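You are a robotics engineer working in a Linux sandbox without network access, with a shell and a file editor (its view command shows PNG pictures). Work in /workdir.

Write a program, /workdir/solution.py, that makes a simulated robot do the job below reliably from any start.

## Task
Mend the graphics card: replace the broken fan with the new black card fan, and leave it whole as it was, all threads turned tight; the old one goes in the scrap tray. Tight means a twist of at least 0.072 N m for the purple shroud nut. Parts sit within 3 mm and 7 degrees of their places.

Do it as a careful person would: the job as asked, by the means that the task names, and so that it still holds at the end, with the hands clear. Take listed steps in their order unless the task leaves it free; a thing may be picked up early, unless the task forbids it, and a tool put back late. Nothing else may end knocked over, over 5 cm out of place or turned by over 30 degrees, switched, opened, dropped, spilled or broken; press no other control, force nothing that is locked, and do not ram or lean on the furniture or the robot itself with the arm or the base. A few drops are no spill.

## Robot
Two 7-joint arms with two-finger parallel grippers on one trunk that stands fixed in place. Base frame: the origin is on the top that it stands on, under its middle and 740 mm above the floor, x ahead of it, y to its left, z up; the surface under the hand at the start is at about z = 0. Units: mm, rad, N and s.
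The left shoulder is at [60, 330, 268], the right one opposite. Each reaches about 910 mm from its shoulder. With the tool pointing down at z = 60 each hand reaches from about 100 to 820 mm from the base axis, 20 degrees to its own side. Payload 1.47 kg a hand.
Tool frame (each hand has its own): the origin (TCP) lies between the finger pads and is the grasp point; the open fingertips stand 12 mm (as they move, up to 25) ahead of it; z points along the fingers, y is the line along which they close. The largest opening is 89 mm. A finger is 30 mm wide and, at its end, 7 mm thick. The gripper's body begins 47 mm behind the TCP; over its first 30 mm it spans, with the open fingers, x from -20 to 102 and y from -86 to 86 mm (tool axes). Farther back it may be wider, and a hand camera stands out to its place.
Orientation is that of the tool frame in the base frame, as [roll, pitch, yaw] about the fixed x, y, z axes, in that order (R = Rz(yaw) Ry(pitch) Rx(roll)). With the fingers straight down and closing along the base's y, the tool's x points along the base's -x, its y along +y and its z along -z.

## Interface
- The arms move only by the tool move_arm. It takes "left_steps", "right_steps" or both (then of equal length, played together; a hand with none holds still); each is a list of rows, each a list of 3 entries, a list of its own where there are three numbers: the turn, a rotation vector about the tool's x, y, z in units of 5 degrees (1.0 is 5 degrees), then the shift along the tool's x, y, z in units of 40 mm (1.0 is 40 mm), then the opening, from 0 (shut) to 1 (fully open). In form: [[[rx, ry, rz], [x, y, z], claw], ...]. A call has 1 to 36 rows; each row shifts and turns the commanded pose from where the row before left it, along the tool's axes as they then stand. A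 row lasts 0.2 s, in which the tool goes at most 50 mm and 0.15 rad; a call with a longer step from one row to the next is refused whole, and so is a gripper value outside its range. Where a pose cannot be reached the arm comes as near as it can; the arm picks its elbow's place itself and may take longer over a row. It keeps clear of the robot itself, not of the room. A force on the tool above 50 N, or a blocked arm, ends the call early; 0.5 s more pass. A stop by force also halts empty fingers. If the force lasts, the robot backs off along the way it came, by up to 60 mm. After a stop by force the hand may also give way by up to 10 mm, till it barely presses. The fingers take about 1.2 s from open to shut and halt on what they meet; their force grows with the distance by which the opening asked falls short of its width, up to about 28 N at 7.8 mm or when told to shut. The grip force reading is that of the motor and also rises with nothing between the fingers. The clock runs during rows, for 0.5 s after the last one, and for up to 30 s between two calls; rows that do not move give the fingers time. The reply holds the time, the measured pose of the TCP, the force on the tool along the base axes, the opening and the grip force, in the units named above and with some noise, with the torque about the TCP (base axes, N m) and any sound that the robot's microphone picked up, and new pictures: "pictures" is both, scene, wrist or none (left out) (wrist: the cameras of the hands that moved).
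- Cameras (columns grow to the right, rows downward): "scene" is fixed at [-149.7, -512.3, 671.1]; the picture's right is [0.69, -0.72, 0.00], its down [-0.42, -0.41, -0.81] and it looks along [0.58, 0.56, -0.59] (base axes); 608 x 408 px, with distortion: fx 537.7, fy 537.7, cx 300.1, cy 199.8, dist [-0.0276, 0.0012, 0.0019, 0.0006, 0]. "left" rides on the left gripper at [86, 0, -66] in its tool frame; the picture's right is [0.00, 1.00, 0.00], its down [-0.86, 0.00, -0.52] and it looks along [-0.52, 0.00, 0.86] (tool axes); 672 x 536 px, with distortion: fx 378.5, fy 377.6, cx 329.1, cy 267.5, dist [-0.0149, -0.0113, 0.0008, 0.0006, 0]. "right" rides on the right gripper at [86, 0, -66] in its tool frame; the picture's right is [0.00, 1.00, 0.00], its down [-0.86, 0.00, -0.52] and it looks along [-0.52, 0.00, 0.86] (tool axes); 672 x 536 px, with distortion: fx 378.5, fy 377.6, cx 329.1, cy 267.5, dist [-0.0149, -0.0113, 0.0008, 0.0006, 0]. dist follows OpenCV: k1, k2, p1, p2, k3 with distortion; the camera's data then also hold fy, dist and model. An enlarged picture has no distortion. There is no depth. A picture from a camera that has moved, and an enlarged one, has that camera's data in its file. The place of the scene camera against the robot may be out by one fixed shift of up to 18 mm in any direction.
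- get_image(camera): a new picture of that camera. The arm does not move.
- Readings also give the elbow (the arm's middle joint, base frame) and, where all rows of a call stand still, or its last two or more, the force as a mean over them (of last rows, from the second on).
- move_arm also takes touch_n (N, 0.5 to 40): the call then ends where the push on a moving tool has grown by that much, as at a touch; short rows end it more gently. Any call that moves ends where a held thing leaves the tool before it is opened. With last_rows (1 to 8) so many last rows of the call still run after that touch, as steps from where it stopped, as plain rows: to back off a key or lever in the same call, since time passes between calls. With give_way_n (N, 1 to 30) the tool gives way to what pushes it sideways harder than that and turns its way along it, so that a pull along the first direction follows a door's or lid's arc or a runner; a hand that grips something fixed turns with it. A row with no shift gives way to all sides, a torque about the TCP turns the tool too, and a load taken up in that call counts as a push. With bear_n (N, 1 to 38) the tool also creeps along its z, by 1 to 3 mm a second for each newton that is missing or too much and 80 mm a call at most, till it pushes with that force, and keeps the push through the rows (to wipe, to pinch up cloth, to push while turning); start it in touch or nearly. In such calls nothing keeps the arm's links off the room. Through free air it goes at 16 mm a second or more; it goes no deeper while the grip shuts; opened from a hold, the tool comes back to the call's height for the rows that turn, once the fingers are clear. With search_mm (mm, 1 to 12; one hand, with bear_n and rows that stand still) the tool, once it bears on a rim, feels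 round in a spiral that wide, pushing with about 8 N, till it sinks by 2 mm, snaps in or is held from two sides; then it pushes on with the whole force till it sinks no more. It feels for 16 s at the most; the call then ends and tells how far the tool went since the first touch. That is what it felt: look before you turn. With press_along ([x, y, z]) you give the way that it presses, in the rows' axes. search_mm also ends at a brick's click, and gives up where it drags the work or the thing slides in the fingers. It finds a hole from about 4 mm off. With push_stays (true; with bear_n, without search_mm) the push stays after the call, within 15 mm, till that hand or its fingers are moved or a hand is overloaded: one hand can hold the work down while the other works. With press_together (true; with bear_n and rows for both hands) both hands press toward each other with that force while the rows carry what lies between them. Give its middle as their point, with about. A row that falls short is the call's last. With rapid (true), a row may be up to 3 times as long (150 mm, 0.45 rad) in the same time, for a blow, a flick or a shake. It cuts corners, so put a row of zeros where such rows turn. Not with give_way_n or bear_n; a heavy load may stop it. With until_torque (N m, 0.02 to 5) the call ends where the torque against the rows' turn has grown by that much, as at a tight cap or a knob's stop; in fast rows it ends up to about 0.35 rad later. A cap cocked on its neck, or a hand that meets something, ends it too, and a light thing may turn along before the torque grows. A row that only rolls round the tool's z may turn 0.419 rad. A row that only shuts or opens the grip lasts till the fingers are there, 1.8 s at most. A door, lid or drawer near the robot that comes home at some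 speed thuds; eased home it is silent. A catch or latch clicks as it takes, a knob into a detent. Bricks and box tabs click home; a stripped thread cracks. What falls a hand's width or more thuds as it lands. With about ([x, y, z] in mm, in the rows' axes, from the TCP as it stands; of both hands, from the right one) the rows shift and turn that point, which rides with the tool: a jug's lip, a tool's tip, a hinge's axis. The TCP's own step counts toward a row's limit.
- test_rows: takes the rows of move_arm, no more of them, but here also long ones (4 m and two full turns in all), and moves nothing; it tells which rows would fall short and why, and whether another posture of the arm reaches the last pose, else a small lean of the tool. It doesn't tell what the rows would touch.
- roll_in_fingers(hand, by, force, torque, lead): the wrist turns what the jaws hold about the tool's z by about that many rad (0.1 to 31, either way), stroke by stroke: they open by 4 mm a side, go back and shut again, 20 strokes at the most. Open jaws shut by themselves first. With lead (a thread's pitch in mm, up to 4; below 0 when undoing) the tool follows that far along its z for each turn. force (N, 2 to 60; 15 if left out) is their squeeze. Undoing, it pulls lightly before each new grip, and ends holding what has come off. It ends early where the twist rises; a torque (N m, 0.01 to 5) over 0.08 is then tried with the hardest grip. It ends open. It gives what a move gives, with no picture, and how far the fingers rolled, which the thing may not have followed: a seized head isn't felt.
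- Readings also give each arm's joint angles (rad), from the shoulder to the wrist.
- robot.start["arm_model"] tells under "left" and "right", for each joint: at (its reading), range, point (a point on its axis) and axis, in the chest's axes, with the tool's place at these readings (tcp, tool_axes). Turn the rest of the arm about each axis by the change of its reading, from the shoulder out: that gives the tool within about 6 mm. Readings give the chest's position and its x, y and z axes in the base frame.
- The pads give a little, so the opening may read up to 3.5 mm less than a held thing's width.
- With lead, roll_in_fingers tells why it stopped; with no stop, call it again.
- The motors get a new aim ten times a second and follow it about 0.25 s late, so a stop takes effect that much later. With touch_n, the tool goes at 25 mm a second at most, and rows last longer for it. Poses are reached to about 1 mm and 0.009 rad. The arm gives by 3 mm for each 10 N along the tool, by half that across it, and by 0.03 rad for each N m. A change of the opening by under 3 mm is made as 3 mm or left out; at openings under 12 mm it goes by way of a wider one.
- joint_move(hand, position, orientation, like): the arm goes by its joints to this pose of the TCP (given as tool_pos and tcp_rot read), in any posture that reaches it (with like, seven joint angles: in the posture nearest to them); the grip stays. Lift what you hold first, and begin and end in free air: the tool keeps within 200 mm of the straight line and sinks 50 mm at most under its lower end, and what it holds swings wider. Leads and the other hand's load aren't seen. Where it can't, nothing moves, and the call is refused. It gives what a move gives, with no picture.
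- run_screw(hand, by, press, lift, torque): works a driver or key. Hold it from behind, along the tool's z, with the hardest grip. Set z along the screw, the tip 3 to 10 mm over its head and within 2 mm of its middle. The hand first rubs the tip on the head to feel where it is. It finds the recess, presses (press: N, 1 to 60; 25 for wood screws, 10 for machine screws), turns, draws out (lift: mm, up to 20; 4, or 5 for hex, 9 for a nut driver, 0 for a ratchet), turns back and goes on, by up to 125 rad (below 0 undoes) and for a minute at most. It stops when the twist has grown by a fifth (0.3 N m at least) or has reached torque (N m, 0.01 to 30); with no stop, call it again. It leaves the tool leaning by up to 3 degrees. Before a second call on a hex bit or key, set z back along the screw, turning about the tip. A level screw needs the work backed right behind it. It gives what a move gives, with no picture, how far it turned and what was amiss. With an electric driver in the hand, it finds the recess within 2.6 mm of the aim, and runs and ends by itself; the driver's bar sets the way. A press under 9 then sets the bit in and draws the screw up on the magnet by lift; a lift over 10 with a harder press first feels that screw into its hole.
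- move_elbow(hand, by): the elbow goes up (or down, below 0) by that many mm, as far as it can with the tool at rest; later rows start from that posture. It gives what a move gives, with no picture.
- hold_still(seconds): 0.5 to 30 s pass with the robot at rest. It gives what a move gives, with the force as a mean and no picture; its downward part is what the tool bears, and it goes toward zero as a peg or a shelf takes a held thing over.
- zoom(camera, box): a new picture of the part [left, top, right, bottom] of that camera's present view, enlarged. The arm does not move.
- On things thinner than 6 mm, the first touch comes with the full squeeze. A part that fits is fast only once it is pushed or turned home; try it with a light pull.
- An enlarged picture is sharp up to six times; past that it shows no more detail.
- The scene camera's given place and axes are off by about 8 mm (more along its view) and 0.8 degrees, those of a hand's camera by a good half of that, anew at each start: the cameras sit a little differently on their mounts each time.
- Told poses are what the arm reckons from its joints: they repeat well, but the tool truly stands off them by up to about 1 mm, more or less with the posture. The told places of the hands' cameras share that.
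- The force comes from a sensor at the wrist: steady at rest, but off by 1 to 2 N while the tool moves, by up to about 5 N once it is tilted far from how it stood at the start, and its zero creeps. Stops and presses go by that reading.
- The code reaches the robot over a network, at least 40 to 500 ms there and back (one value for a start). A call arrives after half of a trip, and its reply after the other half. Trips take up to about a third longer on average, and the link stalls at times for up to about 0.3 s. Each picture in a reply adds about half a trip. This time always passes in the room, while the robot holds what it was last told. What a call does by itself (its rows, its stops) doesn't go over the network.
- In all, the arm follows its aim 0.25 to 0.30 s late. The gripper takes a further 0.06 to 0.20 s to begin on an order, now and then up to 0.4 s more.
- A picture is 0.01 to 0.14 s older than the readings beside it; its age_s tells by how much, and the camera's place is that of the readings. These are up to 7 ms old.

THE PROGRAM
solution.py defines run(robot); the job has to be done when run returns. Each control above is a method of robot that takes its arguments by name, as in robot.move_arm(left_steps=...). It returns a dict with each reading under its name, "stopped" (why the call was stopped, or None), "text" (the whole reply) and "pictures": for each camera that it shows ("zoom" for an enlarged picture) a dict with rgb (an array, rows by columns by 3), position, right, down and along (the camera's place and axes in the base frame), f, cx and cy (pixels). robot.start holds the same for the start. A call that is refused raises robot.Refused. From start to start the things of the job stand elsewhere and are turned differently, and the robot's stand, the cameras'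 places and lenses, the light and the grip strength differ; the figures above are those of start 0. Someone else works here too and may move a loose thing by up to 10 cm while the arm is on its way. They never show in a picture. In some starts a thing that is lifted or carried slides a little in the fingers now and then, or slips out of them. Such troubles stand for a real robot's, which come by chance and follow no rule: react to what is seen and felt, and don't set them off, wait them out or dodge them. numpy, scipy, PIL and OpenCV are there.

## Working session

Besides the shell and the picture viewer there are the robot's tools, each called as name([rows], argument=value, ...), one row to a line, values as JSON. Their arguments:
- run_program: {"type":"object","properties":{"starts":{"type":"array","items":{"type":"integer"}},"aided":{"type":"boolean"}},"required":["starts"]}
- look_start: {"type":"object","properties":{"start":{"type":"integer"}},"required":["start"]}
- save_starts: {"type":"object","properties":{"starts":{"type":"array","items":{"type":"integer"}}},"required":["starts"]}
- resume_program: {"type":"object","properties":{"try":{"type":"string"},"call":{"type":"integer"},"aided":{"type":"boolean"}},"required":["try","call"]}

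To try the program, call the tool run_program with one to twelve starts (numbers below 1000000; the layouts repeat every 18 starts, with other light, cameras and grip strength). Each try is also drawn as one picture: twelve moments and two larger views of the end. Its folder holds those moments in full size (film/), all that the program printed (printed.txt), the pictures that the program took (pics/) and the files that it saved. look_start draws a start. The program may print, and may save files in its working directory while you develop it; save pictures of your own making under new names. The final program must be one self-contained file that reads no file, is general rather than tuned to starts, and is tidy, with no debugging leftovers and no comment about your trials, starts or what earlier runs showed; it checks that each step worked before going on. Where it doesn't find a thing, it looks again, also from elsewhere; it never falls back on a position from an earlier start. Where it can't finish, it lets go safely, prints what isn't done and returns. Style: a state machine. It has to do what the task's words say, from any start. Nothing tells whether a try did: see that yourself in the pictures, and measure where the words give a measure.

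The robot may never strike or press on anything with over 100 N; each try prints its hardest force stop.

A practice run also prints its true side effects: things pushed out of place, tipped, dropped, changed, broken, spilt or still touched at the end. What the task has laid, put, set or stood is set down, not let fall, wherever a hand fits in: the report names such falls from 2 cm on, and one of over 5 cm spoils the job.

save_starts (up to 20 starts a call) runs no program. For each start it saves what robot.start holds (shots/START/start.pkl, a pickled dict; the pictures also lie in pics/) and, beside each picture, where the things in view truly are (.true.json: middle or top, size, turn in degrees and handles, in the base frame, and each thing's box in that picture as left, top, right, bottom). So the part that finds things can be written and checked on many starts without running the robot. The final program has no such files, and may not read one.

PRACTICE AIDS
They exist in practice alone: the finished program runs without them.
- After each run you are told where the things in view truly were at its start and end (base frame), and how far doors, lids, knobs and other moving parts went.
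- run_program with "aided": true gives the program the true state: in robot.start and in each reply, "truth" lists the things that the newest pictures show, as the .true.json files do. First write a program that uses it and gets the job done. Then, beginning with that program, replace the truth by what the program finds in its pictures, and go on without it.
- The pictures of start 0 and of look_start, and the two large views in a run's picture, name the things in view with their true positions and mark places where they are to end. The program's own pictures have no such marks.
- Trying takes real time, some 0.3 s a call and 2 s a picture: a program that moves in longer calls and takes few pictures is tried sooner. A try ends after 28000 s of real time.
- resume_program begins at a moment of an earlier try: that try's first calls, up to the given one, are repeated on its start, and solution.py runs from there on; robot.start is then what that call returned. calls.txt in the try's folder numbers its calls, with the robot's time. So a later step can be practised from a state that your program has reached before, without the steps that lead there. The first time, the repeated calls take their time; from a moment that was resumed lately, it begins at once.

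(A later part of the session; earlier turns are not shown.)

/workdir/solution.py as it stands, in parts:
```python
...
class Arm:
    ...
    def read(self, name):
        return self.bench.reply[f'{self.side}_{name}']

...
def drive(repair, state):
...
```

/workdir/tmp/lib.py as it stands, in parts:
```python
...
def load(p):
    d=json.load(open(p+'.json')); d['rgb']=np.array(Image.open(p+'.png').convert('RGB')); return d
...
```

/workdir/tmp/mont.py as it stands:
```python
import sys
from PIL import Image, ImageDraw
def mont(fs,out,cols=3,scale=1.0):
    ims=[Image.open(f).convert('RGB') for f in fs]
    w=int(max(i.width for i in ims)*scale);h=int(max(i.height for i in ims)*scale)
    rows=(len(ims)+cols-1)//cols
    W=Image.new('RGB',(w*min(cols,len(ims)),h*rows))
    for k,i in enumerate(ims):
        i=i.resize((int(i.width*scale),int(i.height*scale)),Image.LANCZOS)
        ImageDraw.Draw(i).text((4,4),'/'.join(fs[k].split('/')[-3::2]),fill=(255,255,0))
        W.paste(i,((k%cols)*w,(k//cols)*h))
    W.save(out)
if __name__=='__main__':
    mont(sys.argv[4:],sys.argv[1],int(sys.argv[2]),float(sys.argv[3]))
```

run_program(starts=[36,38,41,46])

```text
start 36: the program crashed; ended at 0 s after 0 calls; force stops 0; side effects: none; picture: runs/018_start36/film.png
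truly, at the start (base frame, mm): black card fan middle [330.0, -64.0, 36.0], turned -90.0 degrees; black card fan middle [430.0, -196.0, 6.0], turned 92.0 degrees; white fan shroud middle [330.0, -100.0, 45.0], turned -90.0 degrees; purple shroud nut middle [309.0, -24.0, 52.0], turned -90.0 degrees; purple shroud nut middle [351.0, -24.0, 52.0], turned -90.0 degrees; purple shroud nut middle [309.0, -176.0, 52.0], turned -90.0 degrees; purple shroud nut middle [351.0, -176.0, 52.0], turned -90.0 degrees; broken fan middle [330.0, -136.0, 36.0], turned -90.0 degrees; scrap tray top [315.0, 130.0, 4.0], turned -90.0 degrees; graphics card leaflet middle [610.0, -208.0, 133.0], turned -95.0 degrees; scrap tray middle [315.0, 130.0, 12.0], turned -90.0 degrees; twin fan card middle [330.0, -100.0, 34.0], turned -90.0 degrees; blue controller card middle [390.0, 363.0, 36.0], turned -90.0 degrees
truly, at the end (base frame, mm): black card fan middle [330.0, -64.0, 36.0], turned -90.0 degrees; black card fan middle [430.0, -196.0, 6.0], turned 92.0 degrees; white fan shroud middle [330.0, -100.0, 45.0], turned -90.0 degrees; purple shroud nut middle [309.0, -24.0, 52.0], turned -90.0 degrees; purple shroud nut middle [351.0, -24.0, 52.0], turned -90.0 degrees; purple shroud nut middle [309.0, -176.0, 52.0], turned -90.0 degrees; purple shroud nut middle [351.0, -176.0, 52.0], turned -90.0 degrees; broken fan middle [330.0, -136.0, 36.0], turned -90.0 degrees; scrap tray top [315.0, 130.0, 4.0], turned -90.0 degrees; graphics card leaflet middle [610.0, -208.0, 133.0], turned -95.0 degrees; scrap tray middle [315.0, 130.0, 12.0], turned -90.0 degrees; twin fan card middle [330.0, -100.0, 34.0], turned -90.0 degrees; blue controller card middle [390.0, 363.0, 36.0], turned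 -90.0 degrees
Traceback (most recent call last):
  File "solution.py", line 1153, in drive
    checkpoint(repair, state)
    ~~~~~~~~~~^^^^^^^^^^^^^^^
  File "solution.py", line 1190, in checkpoint
    pickle.dump(dict(state=state.__name__, repair=flat(repair), bench=flat(repair.bench), arm=flat(repair.arm), idle=flat(repair.bench.idle), hand=flat(repair.hand),
    ~~~~~~~~~~~^^^^^^^^^^^^^^^^^^^^^^^^^^^^^^^^^^^^^^^^^^^^^^^^^^^^^^^^^^^^^^^^^^^^^^^^^^^^^^^^^^^^^^^^^^^^^^^^^^^^^^^^^^^^^^^^^^^^^^^^^^^^^^^^^^^^^^^^^^^^^^^^^^^^^^
_pickle.PicklingError: Can't pickle <class '<run_path>.Spot'>: import of module '<run_path>' failed

During handling of the above exception, another exception occurred:

Traceback (most recent call last):
  File "solution.py", line 1198, in run
    _run(Spy(robot))
    ~~~~^^^^^^^^^^^^
  File "solution.py", line 1146, in run
    drive(repair, repair.clear_view)
    ~~~~~^^^^^^^^^^^^^^^^^^^^^^^^^^^
  File "solution.py", line 1155, in drive
    except (Setback, repair.bench.robot.Refused) as setback:
                     ^^^^^^^^^^^^^^^^^^^^^^^^^^
AttributeError: 'NoneType' object has no attribute 'Refused'

start 38: the program crashed; ended at 0 s after 0 calls; force stops 0; side effects: none; picture: runs/018_start38/film.png
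truly, at the start (base frame, mm): black card fan middle [230.0, 36.0, 36.0], turned -90.0 degrees; black card fan middle [367.0, -24.0, 6.0], turned 139.0 degrees; white fan shroud middle [230.0, 0.0, 45.0], turned -90.0 degrees; purple shroud nut middle [209.0, 76.0, 52.0], turned -90.0 degrees; purple shroud nut middle [251.0, 76.0, 52.0], turned -90.0 degrees; purple shroud nut middle [209.0, -76.0, 52.0], turned -90.0 degrees; purple shroud nut middle [251.0, -76.0, 52.0], turned -90.0 degrees; broken fan middle [230.0, -36.0, 36.0], turned -90.0 degrees; scrap tray top [215.0, 230.0, 4.0], turned -90.0 degrees; graphics card leaflet middle [517.0, -47.0, 133.0], turned -90.0 degrees; twin fan card middle [230.0, 0.0, 34.0], turned -90.0 degrees; scrap tray middle [215.0, 230.0, 12.0], turned -90.0 degrees; blue controller card middle [290.0, 463.0, 36.0], turned -90.0 degrees; yellow backup module middle [180.0, 445.0, 20.0], turned -90.0 degrees
truly, at the end (base frame, mm): black card fan middle [230.0, 36.0, 36.0], turned -90.0 degrees; black card fan middle [367.0, -24.0, 6.0], turned 139.0 degrees; white fan shroud middle [230.0, 0.0, 45.0], turned -90.0 degrees; purple shroud nut middle [209.0, 76.0, 52.0], turned -90.0 degrees; purple shroud nut middle [251.0, 76.0, 52.0], turned -90.0 degrees; purple shroud nut middle [209.0, -76.0, 52.0], turned -90.0 degrees; purple shroud nut middle [251.0, -76.0, 52.0], turned -90.0 degrees; broken fan middle [230.0, -36.0, 36.0], turned -90.0 degrees; scrap tray top [215.0, 230.0, 4.0], turned -90.0 degrees; graphics card leaflet middle [517.0, -47.0, 133.0], turned -90.0 degrees; twin fan card middle [230.0, 0.0, 34.0], turned -90.0 degrees; scrap tray middle [215.0, 230.0, 12.0], turned -90.0 degrees; blue controller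 card middle [290.0, 463.0, 36.0], turned -90.0 degrees; yellow backup module middle [180.0, 445.0, 20.0], turned -90.0 degrees
Traceback (most recent call last):
  File "solution.py", line 1153, in drive
    checkpoint(repair, state)
    ~~~~~~~~~~^^^^^^^^^^^^^^^
  File "solution.py", line 1190, in checkpoint
    pickle.dump(dict(state=state.__name__, repair=flat(repair), bench=flat(repair.bench), arm=flat(repair.arm), idle=flat(repair.bench.idle), hand=flat(repair.hand),
    ~~~~~~~~~~~^^^^^^^^^^^^^^^^^^^^^^^^^^^^^^^^^^^^^^^^^^^^^^^^^^^^^^^^^^^^^^^^^^^^^^^^^^^^^^^^^^^^^^^^^^^^^^^^^^^^^^^^^^^^^^^^^^^^^^^^^^^^^^^^^^^^^^^^^^^^^^^^^^^^^^
_pickle.PicklingError: Can't pickle <class '<run_path>.Spot'>: import of module '<run_path>' failed

During handling of the above exception, another exception occurred:

Traceback (most recent call last):
  File "solution.py", line 1198, in run
    _run(Spy(robot))
    ~~~~^^^^^^^^^^^^
  File "solution.py", line 1146, in run
    drive(repair, repair.clear_view)
    ~~~~~^^^^^^^^^^^^^^^^^^^^^^^^^^^
  File "solution.py", line 1155, in drive
    except (Setback, repair.bench.robot.Refused) as setback:
                     ^^^^^^^^^^^^^^^^^^^^^^^^^^
AttributeError: 'NoneType' object has no attribute 'Refused'

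start 41: the program crashed; ended at 0 s after 0 calls; force stops 0; side effects: none; picture: runs/018_start41/film.png
truly, at the start (base frame, mm): black card fan middle [230.0, -64.0, 36.0], turned -90.0 degrees; white fan shroud middle [230.0, -100.0, 45.0], turned -90.0 degrees; purple shroud nut middle [209.0, -24.0, 52.0], turned -90.0 degrees; purple shroud nut middle [251.0, -24.0, 52.0], turned -90.0 degrees; purple shroud nut middle [209.0, -176.0, 52.0], turned -90.0 degrees; purple shroud nut middle [251.0, -176.0, 52.0], turned -90.0 degrees; broken fan middle [230.0, -136.0, 36.0], turned -90.0 degrees; scrap tray top [215.0, 130.0, 4.0], turned -90.0 degrees; graphics card leaflet middle [493.0, -184.0, 133.0], turned -91.0 degrees; scrap tray middle [215.0, 130.0, 12.0], turned -90.0 degrees; twin fan card middle [230.0, -100.0, 34.0], turned -90.0 degrees; blue controller card middle [290.0, 363.0, 36.0], turned -90.0 degrees
truly, at the end (base frame, mm): black card fan middle [230.0, -64.0, 36.0], turned -90.0 degrees; white fan shroud middle [230.0, -100.0, 45.0], turned -90.0 degrees; purple shroud nut middle [209.0, -24.0, 52.0], turned -90.0 degrees; purple shroud nut middle [251.0, -24.0, 52.0], turned -90.0 degrees; purple shroud nut middle [209.0, -176.0, 52.0], turned -90.0 degrees; purple shroud nut middle [251.0, -176.0, 52.0], turned -90.0 degrees; broken fan middle [230.0, -136.0, 36.0], turned -90.0 degrees; scrap tray top [215.0, 130.0, 4.0], turned -90.0 degrees; graphics card leaflet middle [493.0, -184.0, 133.0], turned -91.0 degrees; scrap tray middle [215.0, 130.0, 12.0], turned -90.0 degrees; twin fan card middle [230.0, -100.0, 34.0], turned -90.0 degrees; blue controller card middle [290.0, 363.0, 36.0], turned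 -90.0 degrees
Traceback (most recent call last):
  File "solution.py", line 1153, in drive
    checkpoint(repair, state)
    ~~~~~~~~~~^^^^^^^^^^^^^^^
  File "solution.py", line 1190, in checkpoint
    pickle.dump(dict(state=state.__name__, repair=flat(repair), bench=flat(repair.bench), arm=flat(repair.arm), idle=flat(repair.bench.idle), hand=flat(repair.hand),
    ~~~~~~~~~~~^^^^^^^^^^^^^^^^^^^^^^^^^^^^^^^^^^^^^^^^^^^^^^^^^^^^^^^^^^^^^^^^^^^^^^^^^^^^^^^^^^^^^^^^^^^^^^^^^^^^^^^^^^^^^^^^^^^^^^^^^^^^^^^^^^^^^^^^^^^^^^^^^^^^^^
_pickle.PicklingError: Can't pickle <class '<run_path>.Spot'>: import of module '<run_path>' failed

During handling of the above exception, another exception occurred:

Traceback (most recent call last):
  File "solution.py", line 1198, in run
    _run(Spy(robot))
    ~~~~^^^^^^^^^^^^
  File "solution.py", line 1146, in run
    drive(repair, repair.clear_view)
    ~~~~~^^^^^^^^^^^^^^^^^^^^^^^^^^^
  File "solution.py", line 1155, in drive
    except (Setback, repair.bench.robot.Refused) as setback:
                     ^^^^^^^^^^^^^^^^^^^^^^^^^^
AttributeError: 'NoneType' object has no attribute 'Refused'

start 46: the program crashed; ended at 0 s after 0 calls; force stops 0; side effects: none; picture: runs/018_start46/film.png
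truly, at the start (base frame, mm): black card fan middle [330.0, 36.0, 36.0], turned -90.0 degrees; black card fan middle [430.0, 67.0, 6.0], turned 147.0 degrees; white fan shroud middle [330.0, 0.0, 45.0], turned -90.0 degrees; purple shroud nut middle [309.0, 76.0, 52.0], turned -90.0 degrees; purple shroud nut middle [351.0, 76.0, 52.0], turned -90.0 degrees; purple shroud nut middle [309.0, -76.0, 52.0], turned -90.0 degrees; purple shroud nut middle [351.0, -76.0, 52.0], turned -90.0 degrees; broken fan middle [330.0, -36.0, 36.0], turned -90.0 degrees; scrap tray top [315.0, 230.0, 4.0], turned -90.0 degrees; blue controller card middle [390.0, 463.0, 36.0], turned -90.0 degrees; graphics card leaflet middle [579.0, 28.0, 133.0], turned -91.0 degrees; scrap tray middle [315.0, 230.0, 12.0], turned -90.0 degrees; twin fan card middle [330.0, 0.0, 34.0], turned -90.0 degrees; yellow backup module middle [280.0, 445.0, 20.0], turned -90.0 degrees; white air filter middle [415.0, 560.0, 35.0], turned -90.0 degrees; white air filter middle [365.0, 560.0, 35.0], turned -90.0 degrees
truly, at the end (base frame, mm): black card fan middle [330.0, 36.0, 36.0], turned -90.0 degrees; black card fan middle [430.0, 67.0, 6.0], turned 147.0 degrees; white fan shroud middle [330.0, 0.0, 45.0], turned -90.0 degrees; purple shroud nut middle [309.0, 76.0, 52.0], turned -90.0 degrees; purple shroud nut middle [351.0, 76.0, 52.0], turned -90.0 degrees; purple shroud nut middle [309.0, -76.0, 52.0], turned -90.0 degrees; purple shroud nut middle [351.0, -76.0, 52.0], turned -90.0 degrees; broken fan middle [330.0, -36.0, 36.0], turned -90.0 degrees; scrap tray top [315.0, 230.0, 4.0], turned -90.0 degrees; blue controller card middle [390.0, 463.0, 36.0], turned -90.0 degrees;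 graphics card leaflet middle [579.0, 28.0, 133.0], turned -91.0 degrees; scrap tray middle [315.0, 230.0, 12.0], turned -90.0 degrees; twin fan card middle [330.0, 0.0, 34.0], turned -90.0 degrees; yellow backup module middle [280.0, 445.0, 20.0], turned -90.0 degrees; white air filter middle [415.0, 560.0, 35.0], turned -90.0 degrees; white air filter middle [365.0, 560.0, 35.0], turned -90.0 degrees
Traceback (most recent call last):
  File "solution.py", line 1153, in drive
    checkpoint(repair, state)
    ~~~~~~~~~~^^^^^^^^^^^^^^^
  File "solution.py", line 1190, in checkpoint
    pickle.dump(dict(state=state.__name__, repair=flat(repair), bench=flat(repair.bench), arm=flat(repair.arm), idle=flat(repair.bench.idle), hand=flat(repair.hand),
    ~~~~~~~~~~~^^^^^^^^^^^^^^^^^^^^^^^^^^^^^^^^^^^^^^^^^^^^^^^^^^^^^^^^^^^^^^^^^^^^^^^^^^^^^^^^^^^^^^^^^^^^^^^^^^^^^^^^^^^^^^^^^^^^^^^^^^^^^^^^^^^^^^^^^^^^^^^^^^^^^^
_pickle.PicklingError: Can't pickle <class '<run_path>.Spot'>: import of module '<run_path>' failed

During handling of the above exception, another exception occurred:

Traceback (most recent call last):
  File "solution.py", line 1198, in run
    _run(Spy(robot))
    ~~~~^^^^^^^^^^^^
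  File "solution.py", line 1146, in run
    drive(repair, repair.clear_view)
    ~~~~~^^^^^^^^^^^^^^^^^^^^^^^^^^^
  File "solution.py", line 1155, in drive
    except (Setback, repair.bench.robot.Refused) as setback:
                     ^^^^^^^^^^^^^^^^^^^^^^^^^^
AttributeError: 'NoneType' object has no attribute 'Refused'
```

```bash
cd /workdir && cat > dev/common.py <<'E'
import pickle, os, sys, traceback, copyreg, io, zlib
np.set_printoptions(precision=2, suppress=True, linewidth=220)
LOG = open('log.txt', 'w')
DEV = {'calls': 0}
RESUME = None
def note(*items):
    def show(item):
        if isinstance(item, np.ndarray): return '[' + ' '.join('%.2f' % x for x in item.ravel()) + ']'
        return '%.3f' % item if isinstance(item, (float, np.floating)) else str(item)
    print('  ', DEV['calls'], *map(show, items), file=LOG, flush=True)
def disturbed(goal, what):
    return goal
class Spy:
    def __init__(self, robot):
        self.__dict__.update(real=robot, start=robot.start, Refused=robot.Refused)
    def __getattr__(self, name):
        def call(**kw):
            DEV['calls'] += 1
            r = getattr(self.real, name)(**kw)
            if r.get('stopped') and (not any(k in kw for k in ('touch_n', 'until_torque')) or 'left the' in r['stopped']): note('STOP', r['stopped'][:110], r.get('right_tool_pos'))
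            for l in r['text'].split('\n'):
                if 'sound' in l: note('SOUND', l)
            return r
        return call
class Saver(pickle.Pickler):
    def persistent_id(self, o):
        if isinstance(o, Spy): return 'ROBOT'
        if isinstance(o, (type, Kind)) and globals().get(getattr(o, '__name__', '')) is o: return o.__name__
        if isinstance(o, Kind): return [k for k, v in globals().items() if v is o][0]
        if isinstance(o, View): return 'NONE'
class Loader(pickle.Unpickler):
    def persistent_load(self, k): return DEV['robot'] if k == 'ROBOT' else None if k == 'NONE' else globals()[k]
def checkpoint(repair, state):
    print(f'== {state.__name__} turn {repair.turn} call {DEV["calls"]} t {repair.bench.reply["clock"]}', file=LOG, flush=True)
    b = repair.bench; lens = b.lens; b.lens = dict(lens, rgb=np.zeros_like(lens['rgb'])); reply = b.reply; b.reply = None
    f = io.BytesIO(); Saver(f).dump((repair, state.__name__)); b.lens, b.reply = lens, reply
    open(f'cp{DEV["calls"]}.pkl', 'wb').write(zlib.compress(f.getvalue(), 1))
def restore(robot, path):
    DEV['robot'] = robot; DEV['calls'] = int(os.path.basename(path)[2:-4])
    repair, name = Loader(io.BytesIO(zlib.decompress(open(path, 'rb').read()))).load()
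    repair.bench.reply = robot.start; repair.bench.views = []
    return repair, getattr(repair, name)
_print = print
def print(*a, **k):
    _print(*a, **k)
    if 'file' not in k: _print('!!', DEV['calls'], *a, file=LOG, flush=True)
_run = run
def run(robot):
    try:
        if RESUME: drive(*restore(Spy(robot), RESUME))
        else: _run(Spy(robot))
    except Exception as e:
        traceback.print_exc(file=LOG); print('EXCEPTION', repr(e)[:200])
    LOG.close()
E
cat > dev/mk.sh <<'E'
# usage: mk.sh [experiment|-] [try call]
cd /workdir; cat src/[a-g]_*.py dev/common.py > solution.py
[ -n "$1" ] && [ "$1" != - ] && cat dev/$1.py >> solution.py
[ -n "$2" ] && echo "RESUME = '/workdir/runs/$2/cp$3.pkl'" >> solution.py
python -m py_compile solution.py
E
sh dev/mk.sh; cd tmp && python - <<'E'
import runpy,pickle
g=runpy.run_path('/workdir/solution.py')
class R:
    start=pickle.load(open('/workdir/shots/0/start.pkl','rb')); Refused=KeyError
    def __getattr__(s,n): raise SystemExit('reached '+n)
try: g['run'](R())
except SystemExit as e: print(e)
r,s=g['restore'](g['Spy'](R()),'cp0.pkl'); print(s, r.arm.spot)
E
```

```text
reached move_arm
<bound method Repair.clear_view of <<run_path>.Repair object at 0x7f485f4ffb10>> Spot(x=np.float64(374.4), y=np.float64(-271.3), z=np.float64(294.9), heading=np.float64(3.1431853071795857), lean=np.float64(-0.0020000000000000005))
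```

run_program(starts=[38])

```text
start 38: the program ran to its end; ended at 137 s after 67 calls; force stops 1, the hardest at 50 N; side effects: none; picture: runs/019_start38/film.png
truly, at the start (base frame, mm): black card fan middle [230.0, 36.0, 36.0], turned -90.0 degrees; black card fan middle [367.0, -24.0, 6.0], turned 139.0 degrees; white fan shroud middle [230.0, 0.0, 45.0], turned -90.0 degrees; purple shroud nut middle [209.0, 76.0, 52.0], turned -90.0 degrees; purple shroud nut middle [251.0, 76.0, 52.0], turned -90.0 degrees; purple shroud nut middle [209.0, -76.0, 52.0], turned -90.0 degrees; purple shroud nut middle [251.0, -76.0, 52.0], turned -90.0 degrees; broken fan middle [230.0, -36.0, 36.0], turned -90.0 degrees; scrap tray top [215.0, 230.0, 4.0], turned -90.0 degrees; graphics card leaflet middle [517.0, -47.0, 133.0], turned -90.0 degrees; twin fan card middle [230.0, 0.0, 34.0], turned -90.0 degrees; scrap tray middle [215.0, 230.0, 12.0], turned -90.0 degrees; blue controller card middle [290.0, 463.0, 36.0], turned -90.0 degrees; yellow backup module middle [180.0, 445.0, 20.0], turned -90.0 degrees
truly, at the end (base frame, mm): black card fan middle [230.0, 36.0, 36.0], turned -90.0 degrees; black card fan middle [367.0, -24.0, 6.0], turned 139.0 degrees; white fan shroud middle [230.0, 0.0, 45.0], turned -90.0 degrees; purple shroud nut middle [209.0, 76.0, 52.0], turned -90.0 degrees; purple shroud nut middle [251.0, 76.0, 52.0], turned -90.0 degrees; purple shroud nut middle [209.0, -76.0, 52.0], turned -90.0 degrees; purple shroud nut middle [251.0, -76.0, 52.0], turned -90.0 degrees; broken fan middle [230.0, -36.0, 36.0], turned -90.0 degrees; scrap tray top [215.0, 230.0, 4.0], turned -90.0 degrees; blue controller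 card middle [290.0, 463.0, 36.0], turned -90.0 degrees; white air filter middle [265.0, 560.0, 35.0], turned -90.0 degrees; white air filter middle [315.0, 560.0, 35.0], turned -90.0 degrees; yellow backup module middle [180.0, 445.0, 20.0], turned -90.0 degrees; graphics card leaflet middle [554.0, -55.0, 133.0], turned -90.0 degrees; twin fan card middle [230.0, 0.0, 34.0], turned -90.0 degrees
find_parts: stopped in row 12 (right hand): the force on the tool passed its limit at 50 N (the readings are from after the stop); the commanded pose is now the measured one
find_parts: stopped in row 10 (right hand): the arm was blocked (forearm on something outside); the commanded pose is now the measured one
EXCEPTION Refused('1.0831460674157305 is not a number from 0 to 1')
```

```bash
cd /workdir && cut -c1-200 runs/019_start38/log.txt | head -30; tail -28 runs/019_start38/calls.txt | tr '\n' ';'; python tmp/mont.py tmp/a.png 4 0.7 $(ls runs/019_start38/pics/*right.png | head -4) $(ls runs/019_start38/film/*.png | tail -8)
```

```text
== clear_view turn 0 call 0 t 0.0
== find_card turn 0 call 4 t 9.1
   31 mount [3.34 -1.16 6.71] scatter 0.126 9
== find_parts turn 0 call 31 t 57.9
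   45 STOP stopped in row 12 (right hand): the force on the tool passed its limit at 50 N (the readings are from after th [498.9, -39.5, 121.4]
!! 45 find_parts: stopped in row 12 (right hand): the force on the tool passed its limit at 50 N (the readings are from after the stop); the commanded pose is now the measured one
== find_parts turn 0 call 47 t 89.0
   66 STOP stopped in row 10 (right hand): the arm was blocked (forearm on something outside); the commanded pose is now  [304.6, -137.7, 400.9]
!! 66 find_parts: stopped in row 10 (right hand): the arm was blocked (forearm on something outside); the commanded pose is now the measured one
Traceback (most recent call last):
  File "solution.py", line 1154, in drive
    state = state()
  File "solution.py", line 934, in find_parts
    self.hand.find(self.shroud, lambda pose: False)
    ~~~~~~~~~~~~~~^^^^^^^^^^^^^^^^^^^^^^^^^^^^^^^^^
  File "solution.py", line 782, in find
    for guess in guesses():
                 ~~~~~~~^^
  File "solution.py", line 778, in guesses
    for view in self.search(part.place):
                ~~~~~~~~~~~^^^^^^^^^^^^
  File "solution.py", line 797, in search
    self.bench.survey()
    ~~~~~~~~~~~~~~~~~^^
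  File "solution.py", line 646, in survey
    self.arm.go(FULL_OPENING, *self.arm.route(self.arm.facing([x, y, OUTLOOK_HEIGHT], heading, CAMERA_DOWN), OUTLOOK_HEIGHT), rest=2)
    ~~~~~~~~~~~^^^^^^^^^^^^^^^^^^^^^^^^^^^^^^^^^^^^^^^^^^^^^^^^^^^^^^^^^^^^^^^^^^^^^^^^^^^^^^^^^^^^^^^^^^^^^^^^^^^^^^^^^^^^^^^^^^^^^^
  File "solution.py", line 222, in go
    raise Setback(stopped)
<run_path>.Setback: stopped in row 10 (right hand): the arm was blocked (forearm on something outside); the commanded pose is now the measured one
39 73.7 s move_arm;40 73.9 s zoom;41 74.2 s test_rows;42 81.9 s move_arm;43 82.1 s get_image;44 82.5 s test_rows;45 86.6 s move_arm;46 87.9 s move_arm;47 89.0 s move_arm;48 90.0 s test_rows;49 96.2 s move_arm;50 96.4 s zoom;51 96.7 s test_rows;52 101.4 s move_arm;53 101.6 s get_image;54 101.9 s test_rows;55 106.1 s move_arm;56 106.3 s zoom;57 106.6 s test_rows;58 114.3 s move_arm;59 114.5 s get_image;60 114.8 s test_rows;61 122.5 s move_arm;62 122.7 s get_image;63 130.8 s move_arm;64 132.5 s move_arm;65 132.7 s get_image;66 136.3 s move_arm;
```

View /workdir/tmp/a.png

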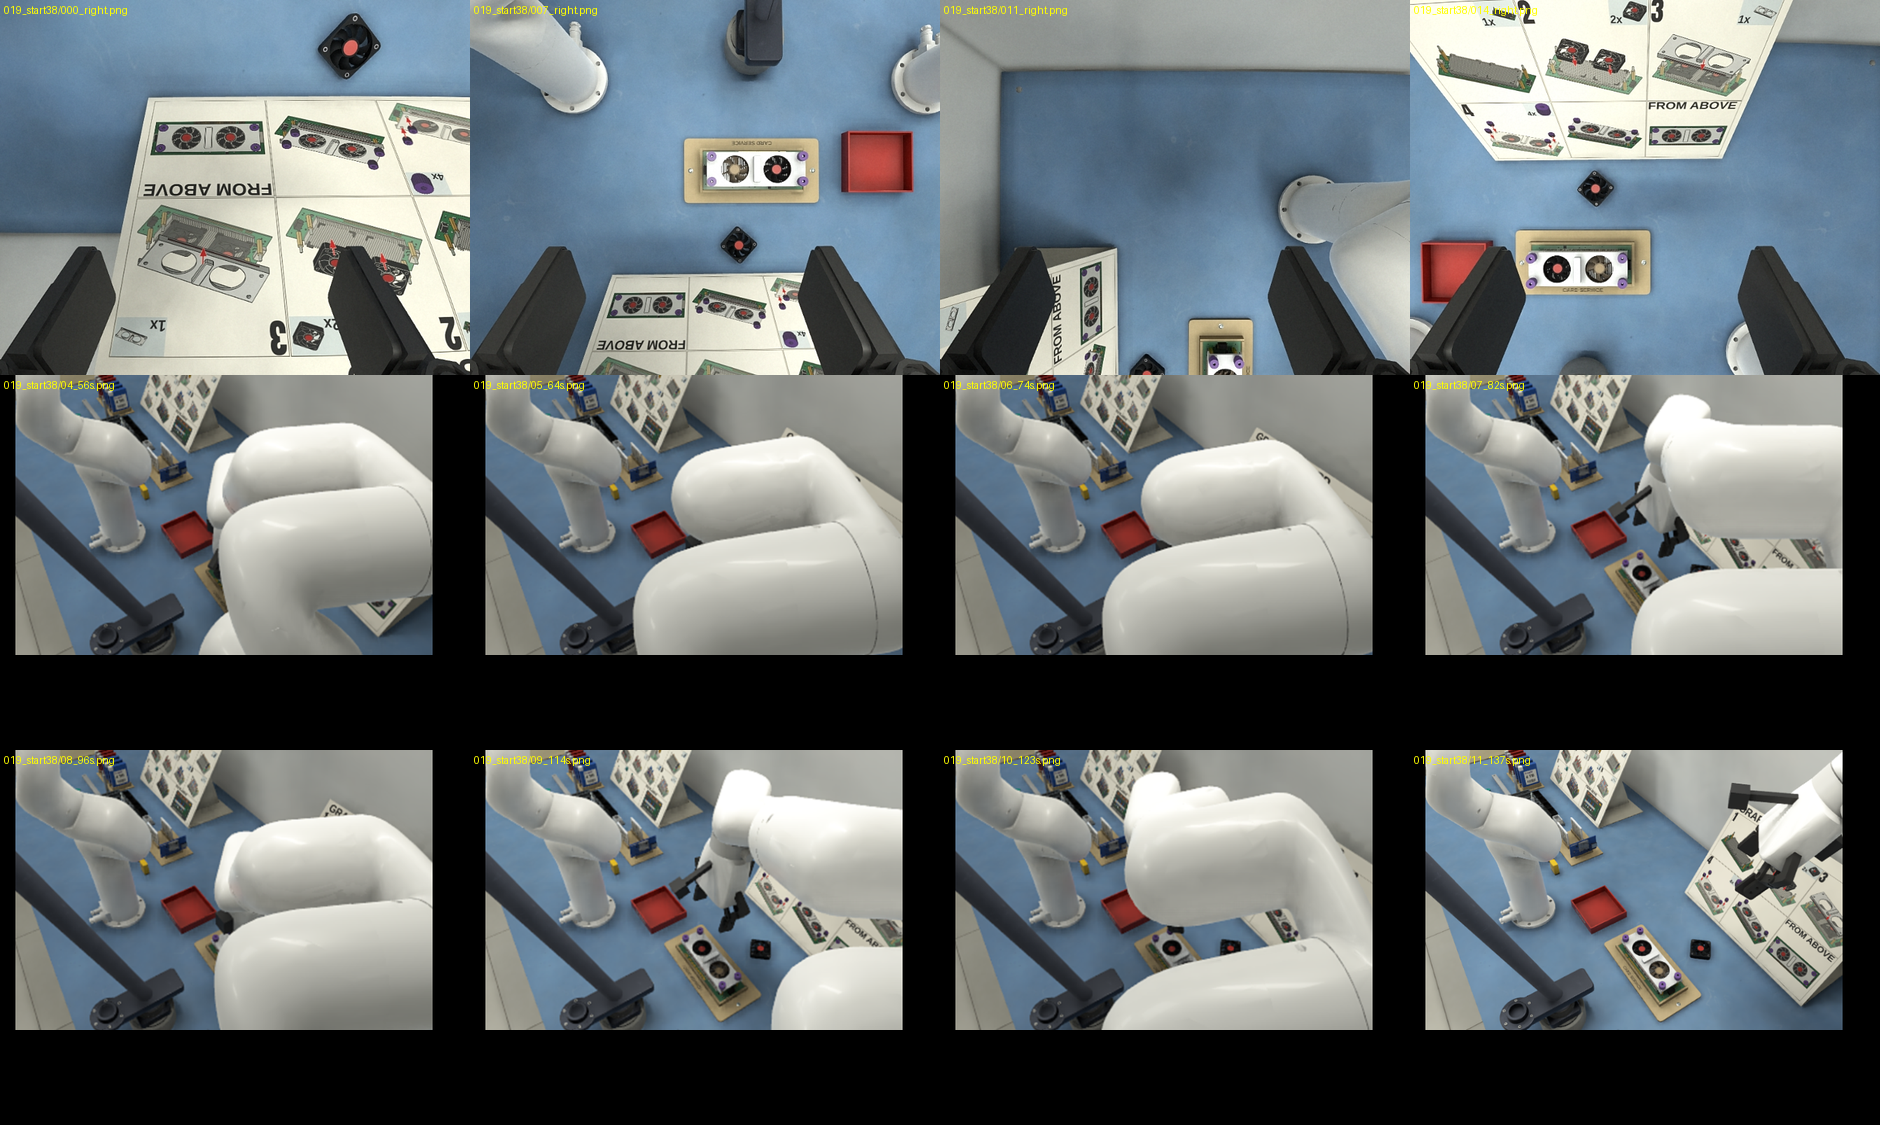

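```bash
cd /workdir && python tmp/mont.py tmp/a.png 4 0.7 runs/019_start38/pics/0{33,34,35,36,37,38,39,40,41,43}_*.png 2>/dev/null || python tmp/mont.py tmp/a.png 4 0.7 $(ls runs/019_start38/pics/0[34][0-9]_*.png | tail -4); ls runs/019_start38/pics/*.png | xargs -n1 basename | tr '\n' ' '; cat runs/019_start38/pics/065_right.json | cut -c1-600
python - <<'E'
s=open('dev/common.py').read()
s=s.replace("            for l in r['text']","            if 'right_elbow' in r and name != 'zoom': _print(DEV['calls'], name, r['clock'], r['right_tool_pos'], r['right_joint angles'], r['right_elbow'], r['right_opening'], r.get('right_mean force', r['right_contact_force']), r['right_moment'], file=TRACE, flush=True)\n            for l in r['text']")
s=s.replace("DEV = {","TRACE = open('trace.txt', 'w')\nDEV = {")
open('dev/common.py','w').write(s)
E
```

```text
000_left.png 000_right.png 000_scene.png 007_right.png 011_right.png 014_right.png 016_right.png 019_zoom.png 021_zoom.png 023_zoom.png 026_zoom.png 028_zoom.png 031_zoom.png 033_zoom.png 036_zoom.png 038_zoom.png 042_zoom.png 046_right.png 049_zoom.png 054_right.png 063_zoom.png 067_right.png 070_zoom.png 074_right.png 078_right.png 082_right.png cat: runs/019_start38/pics/065_right.json: No such file or directory
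```

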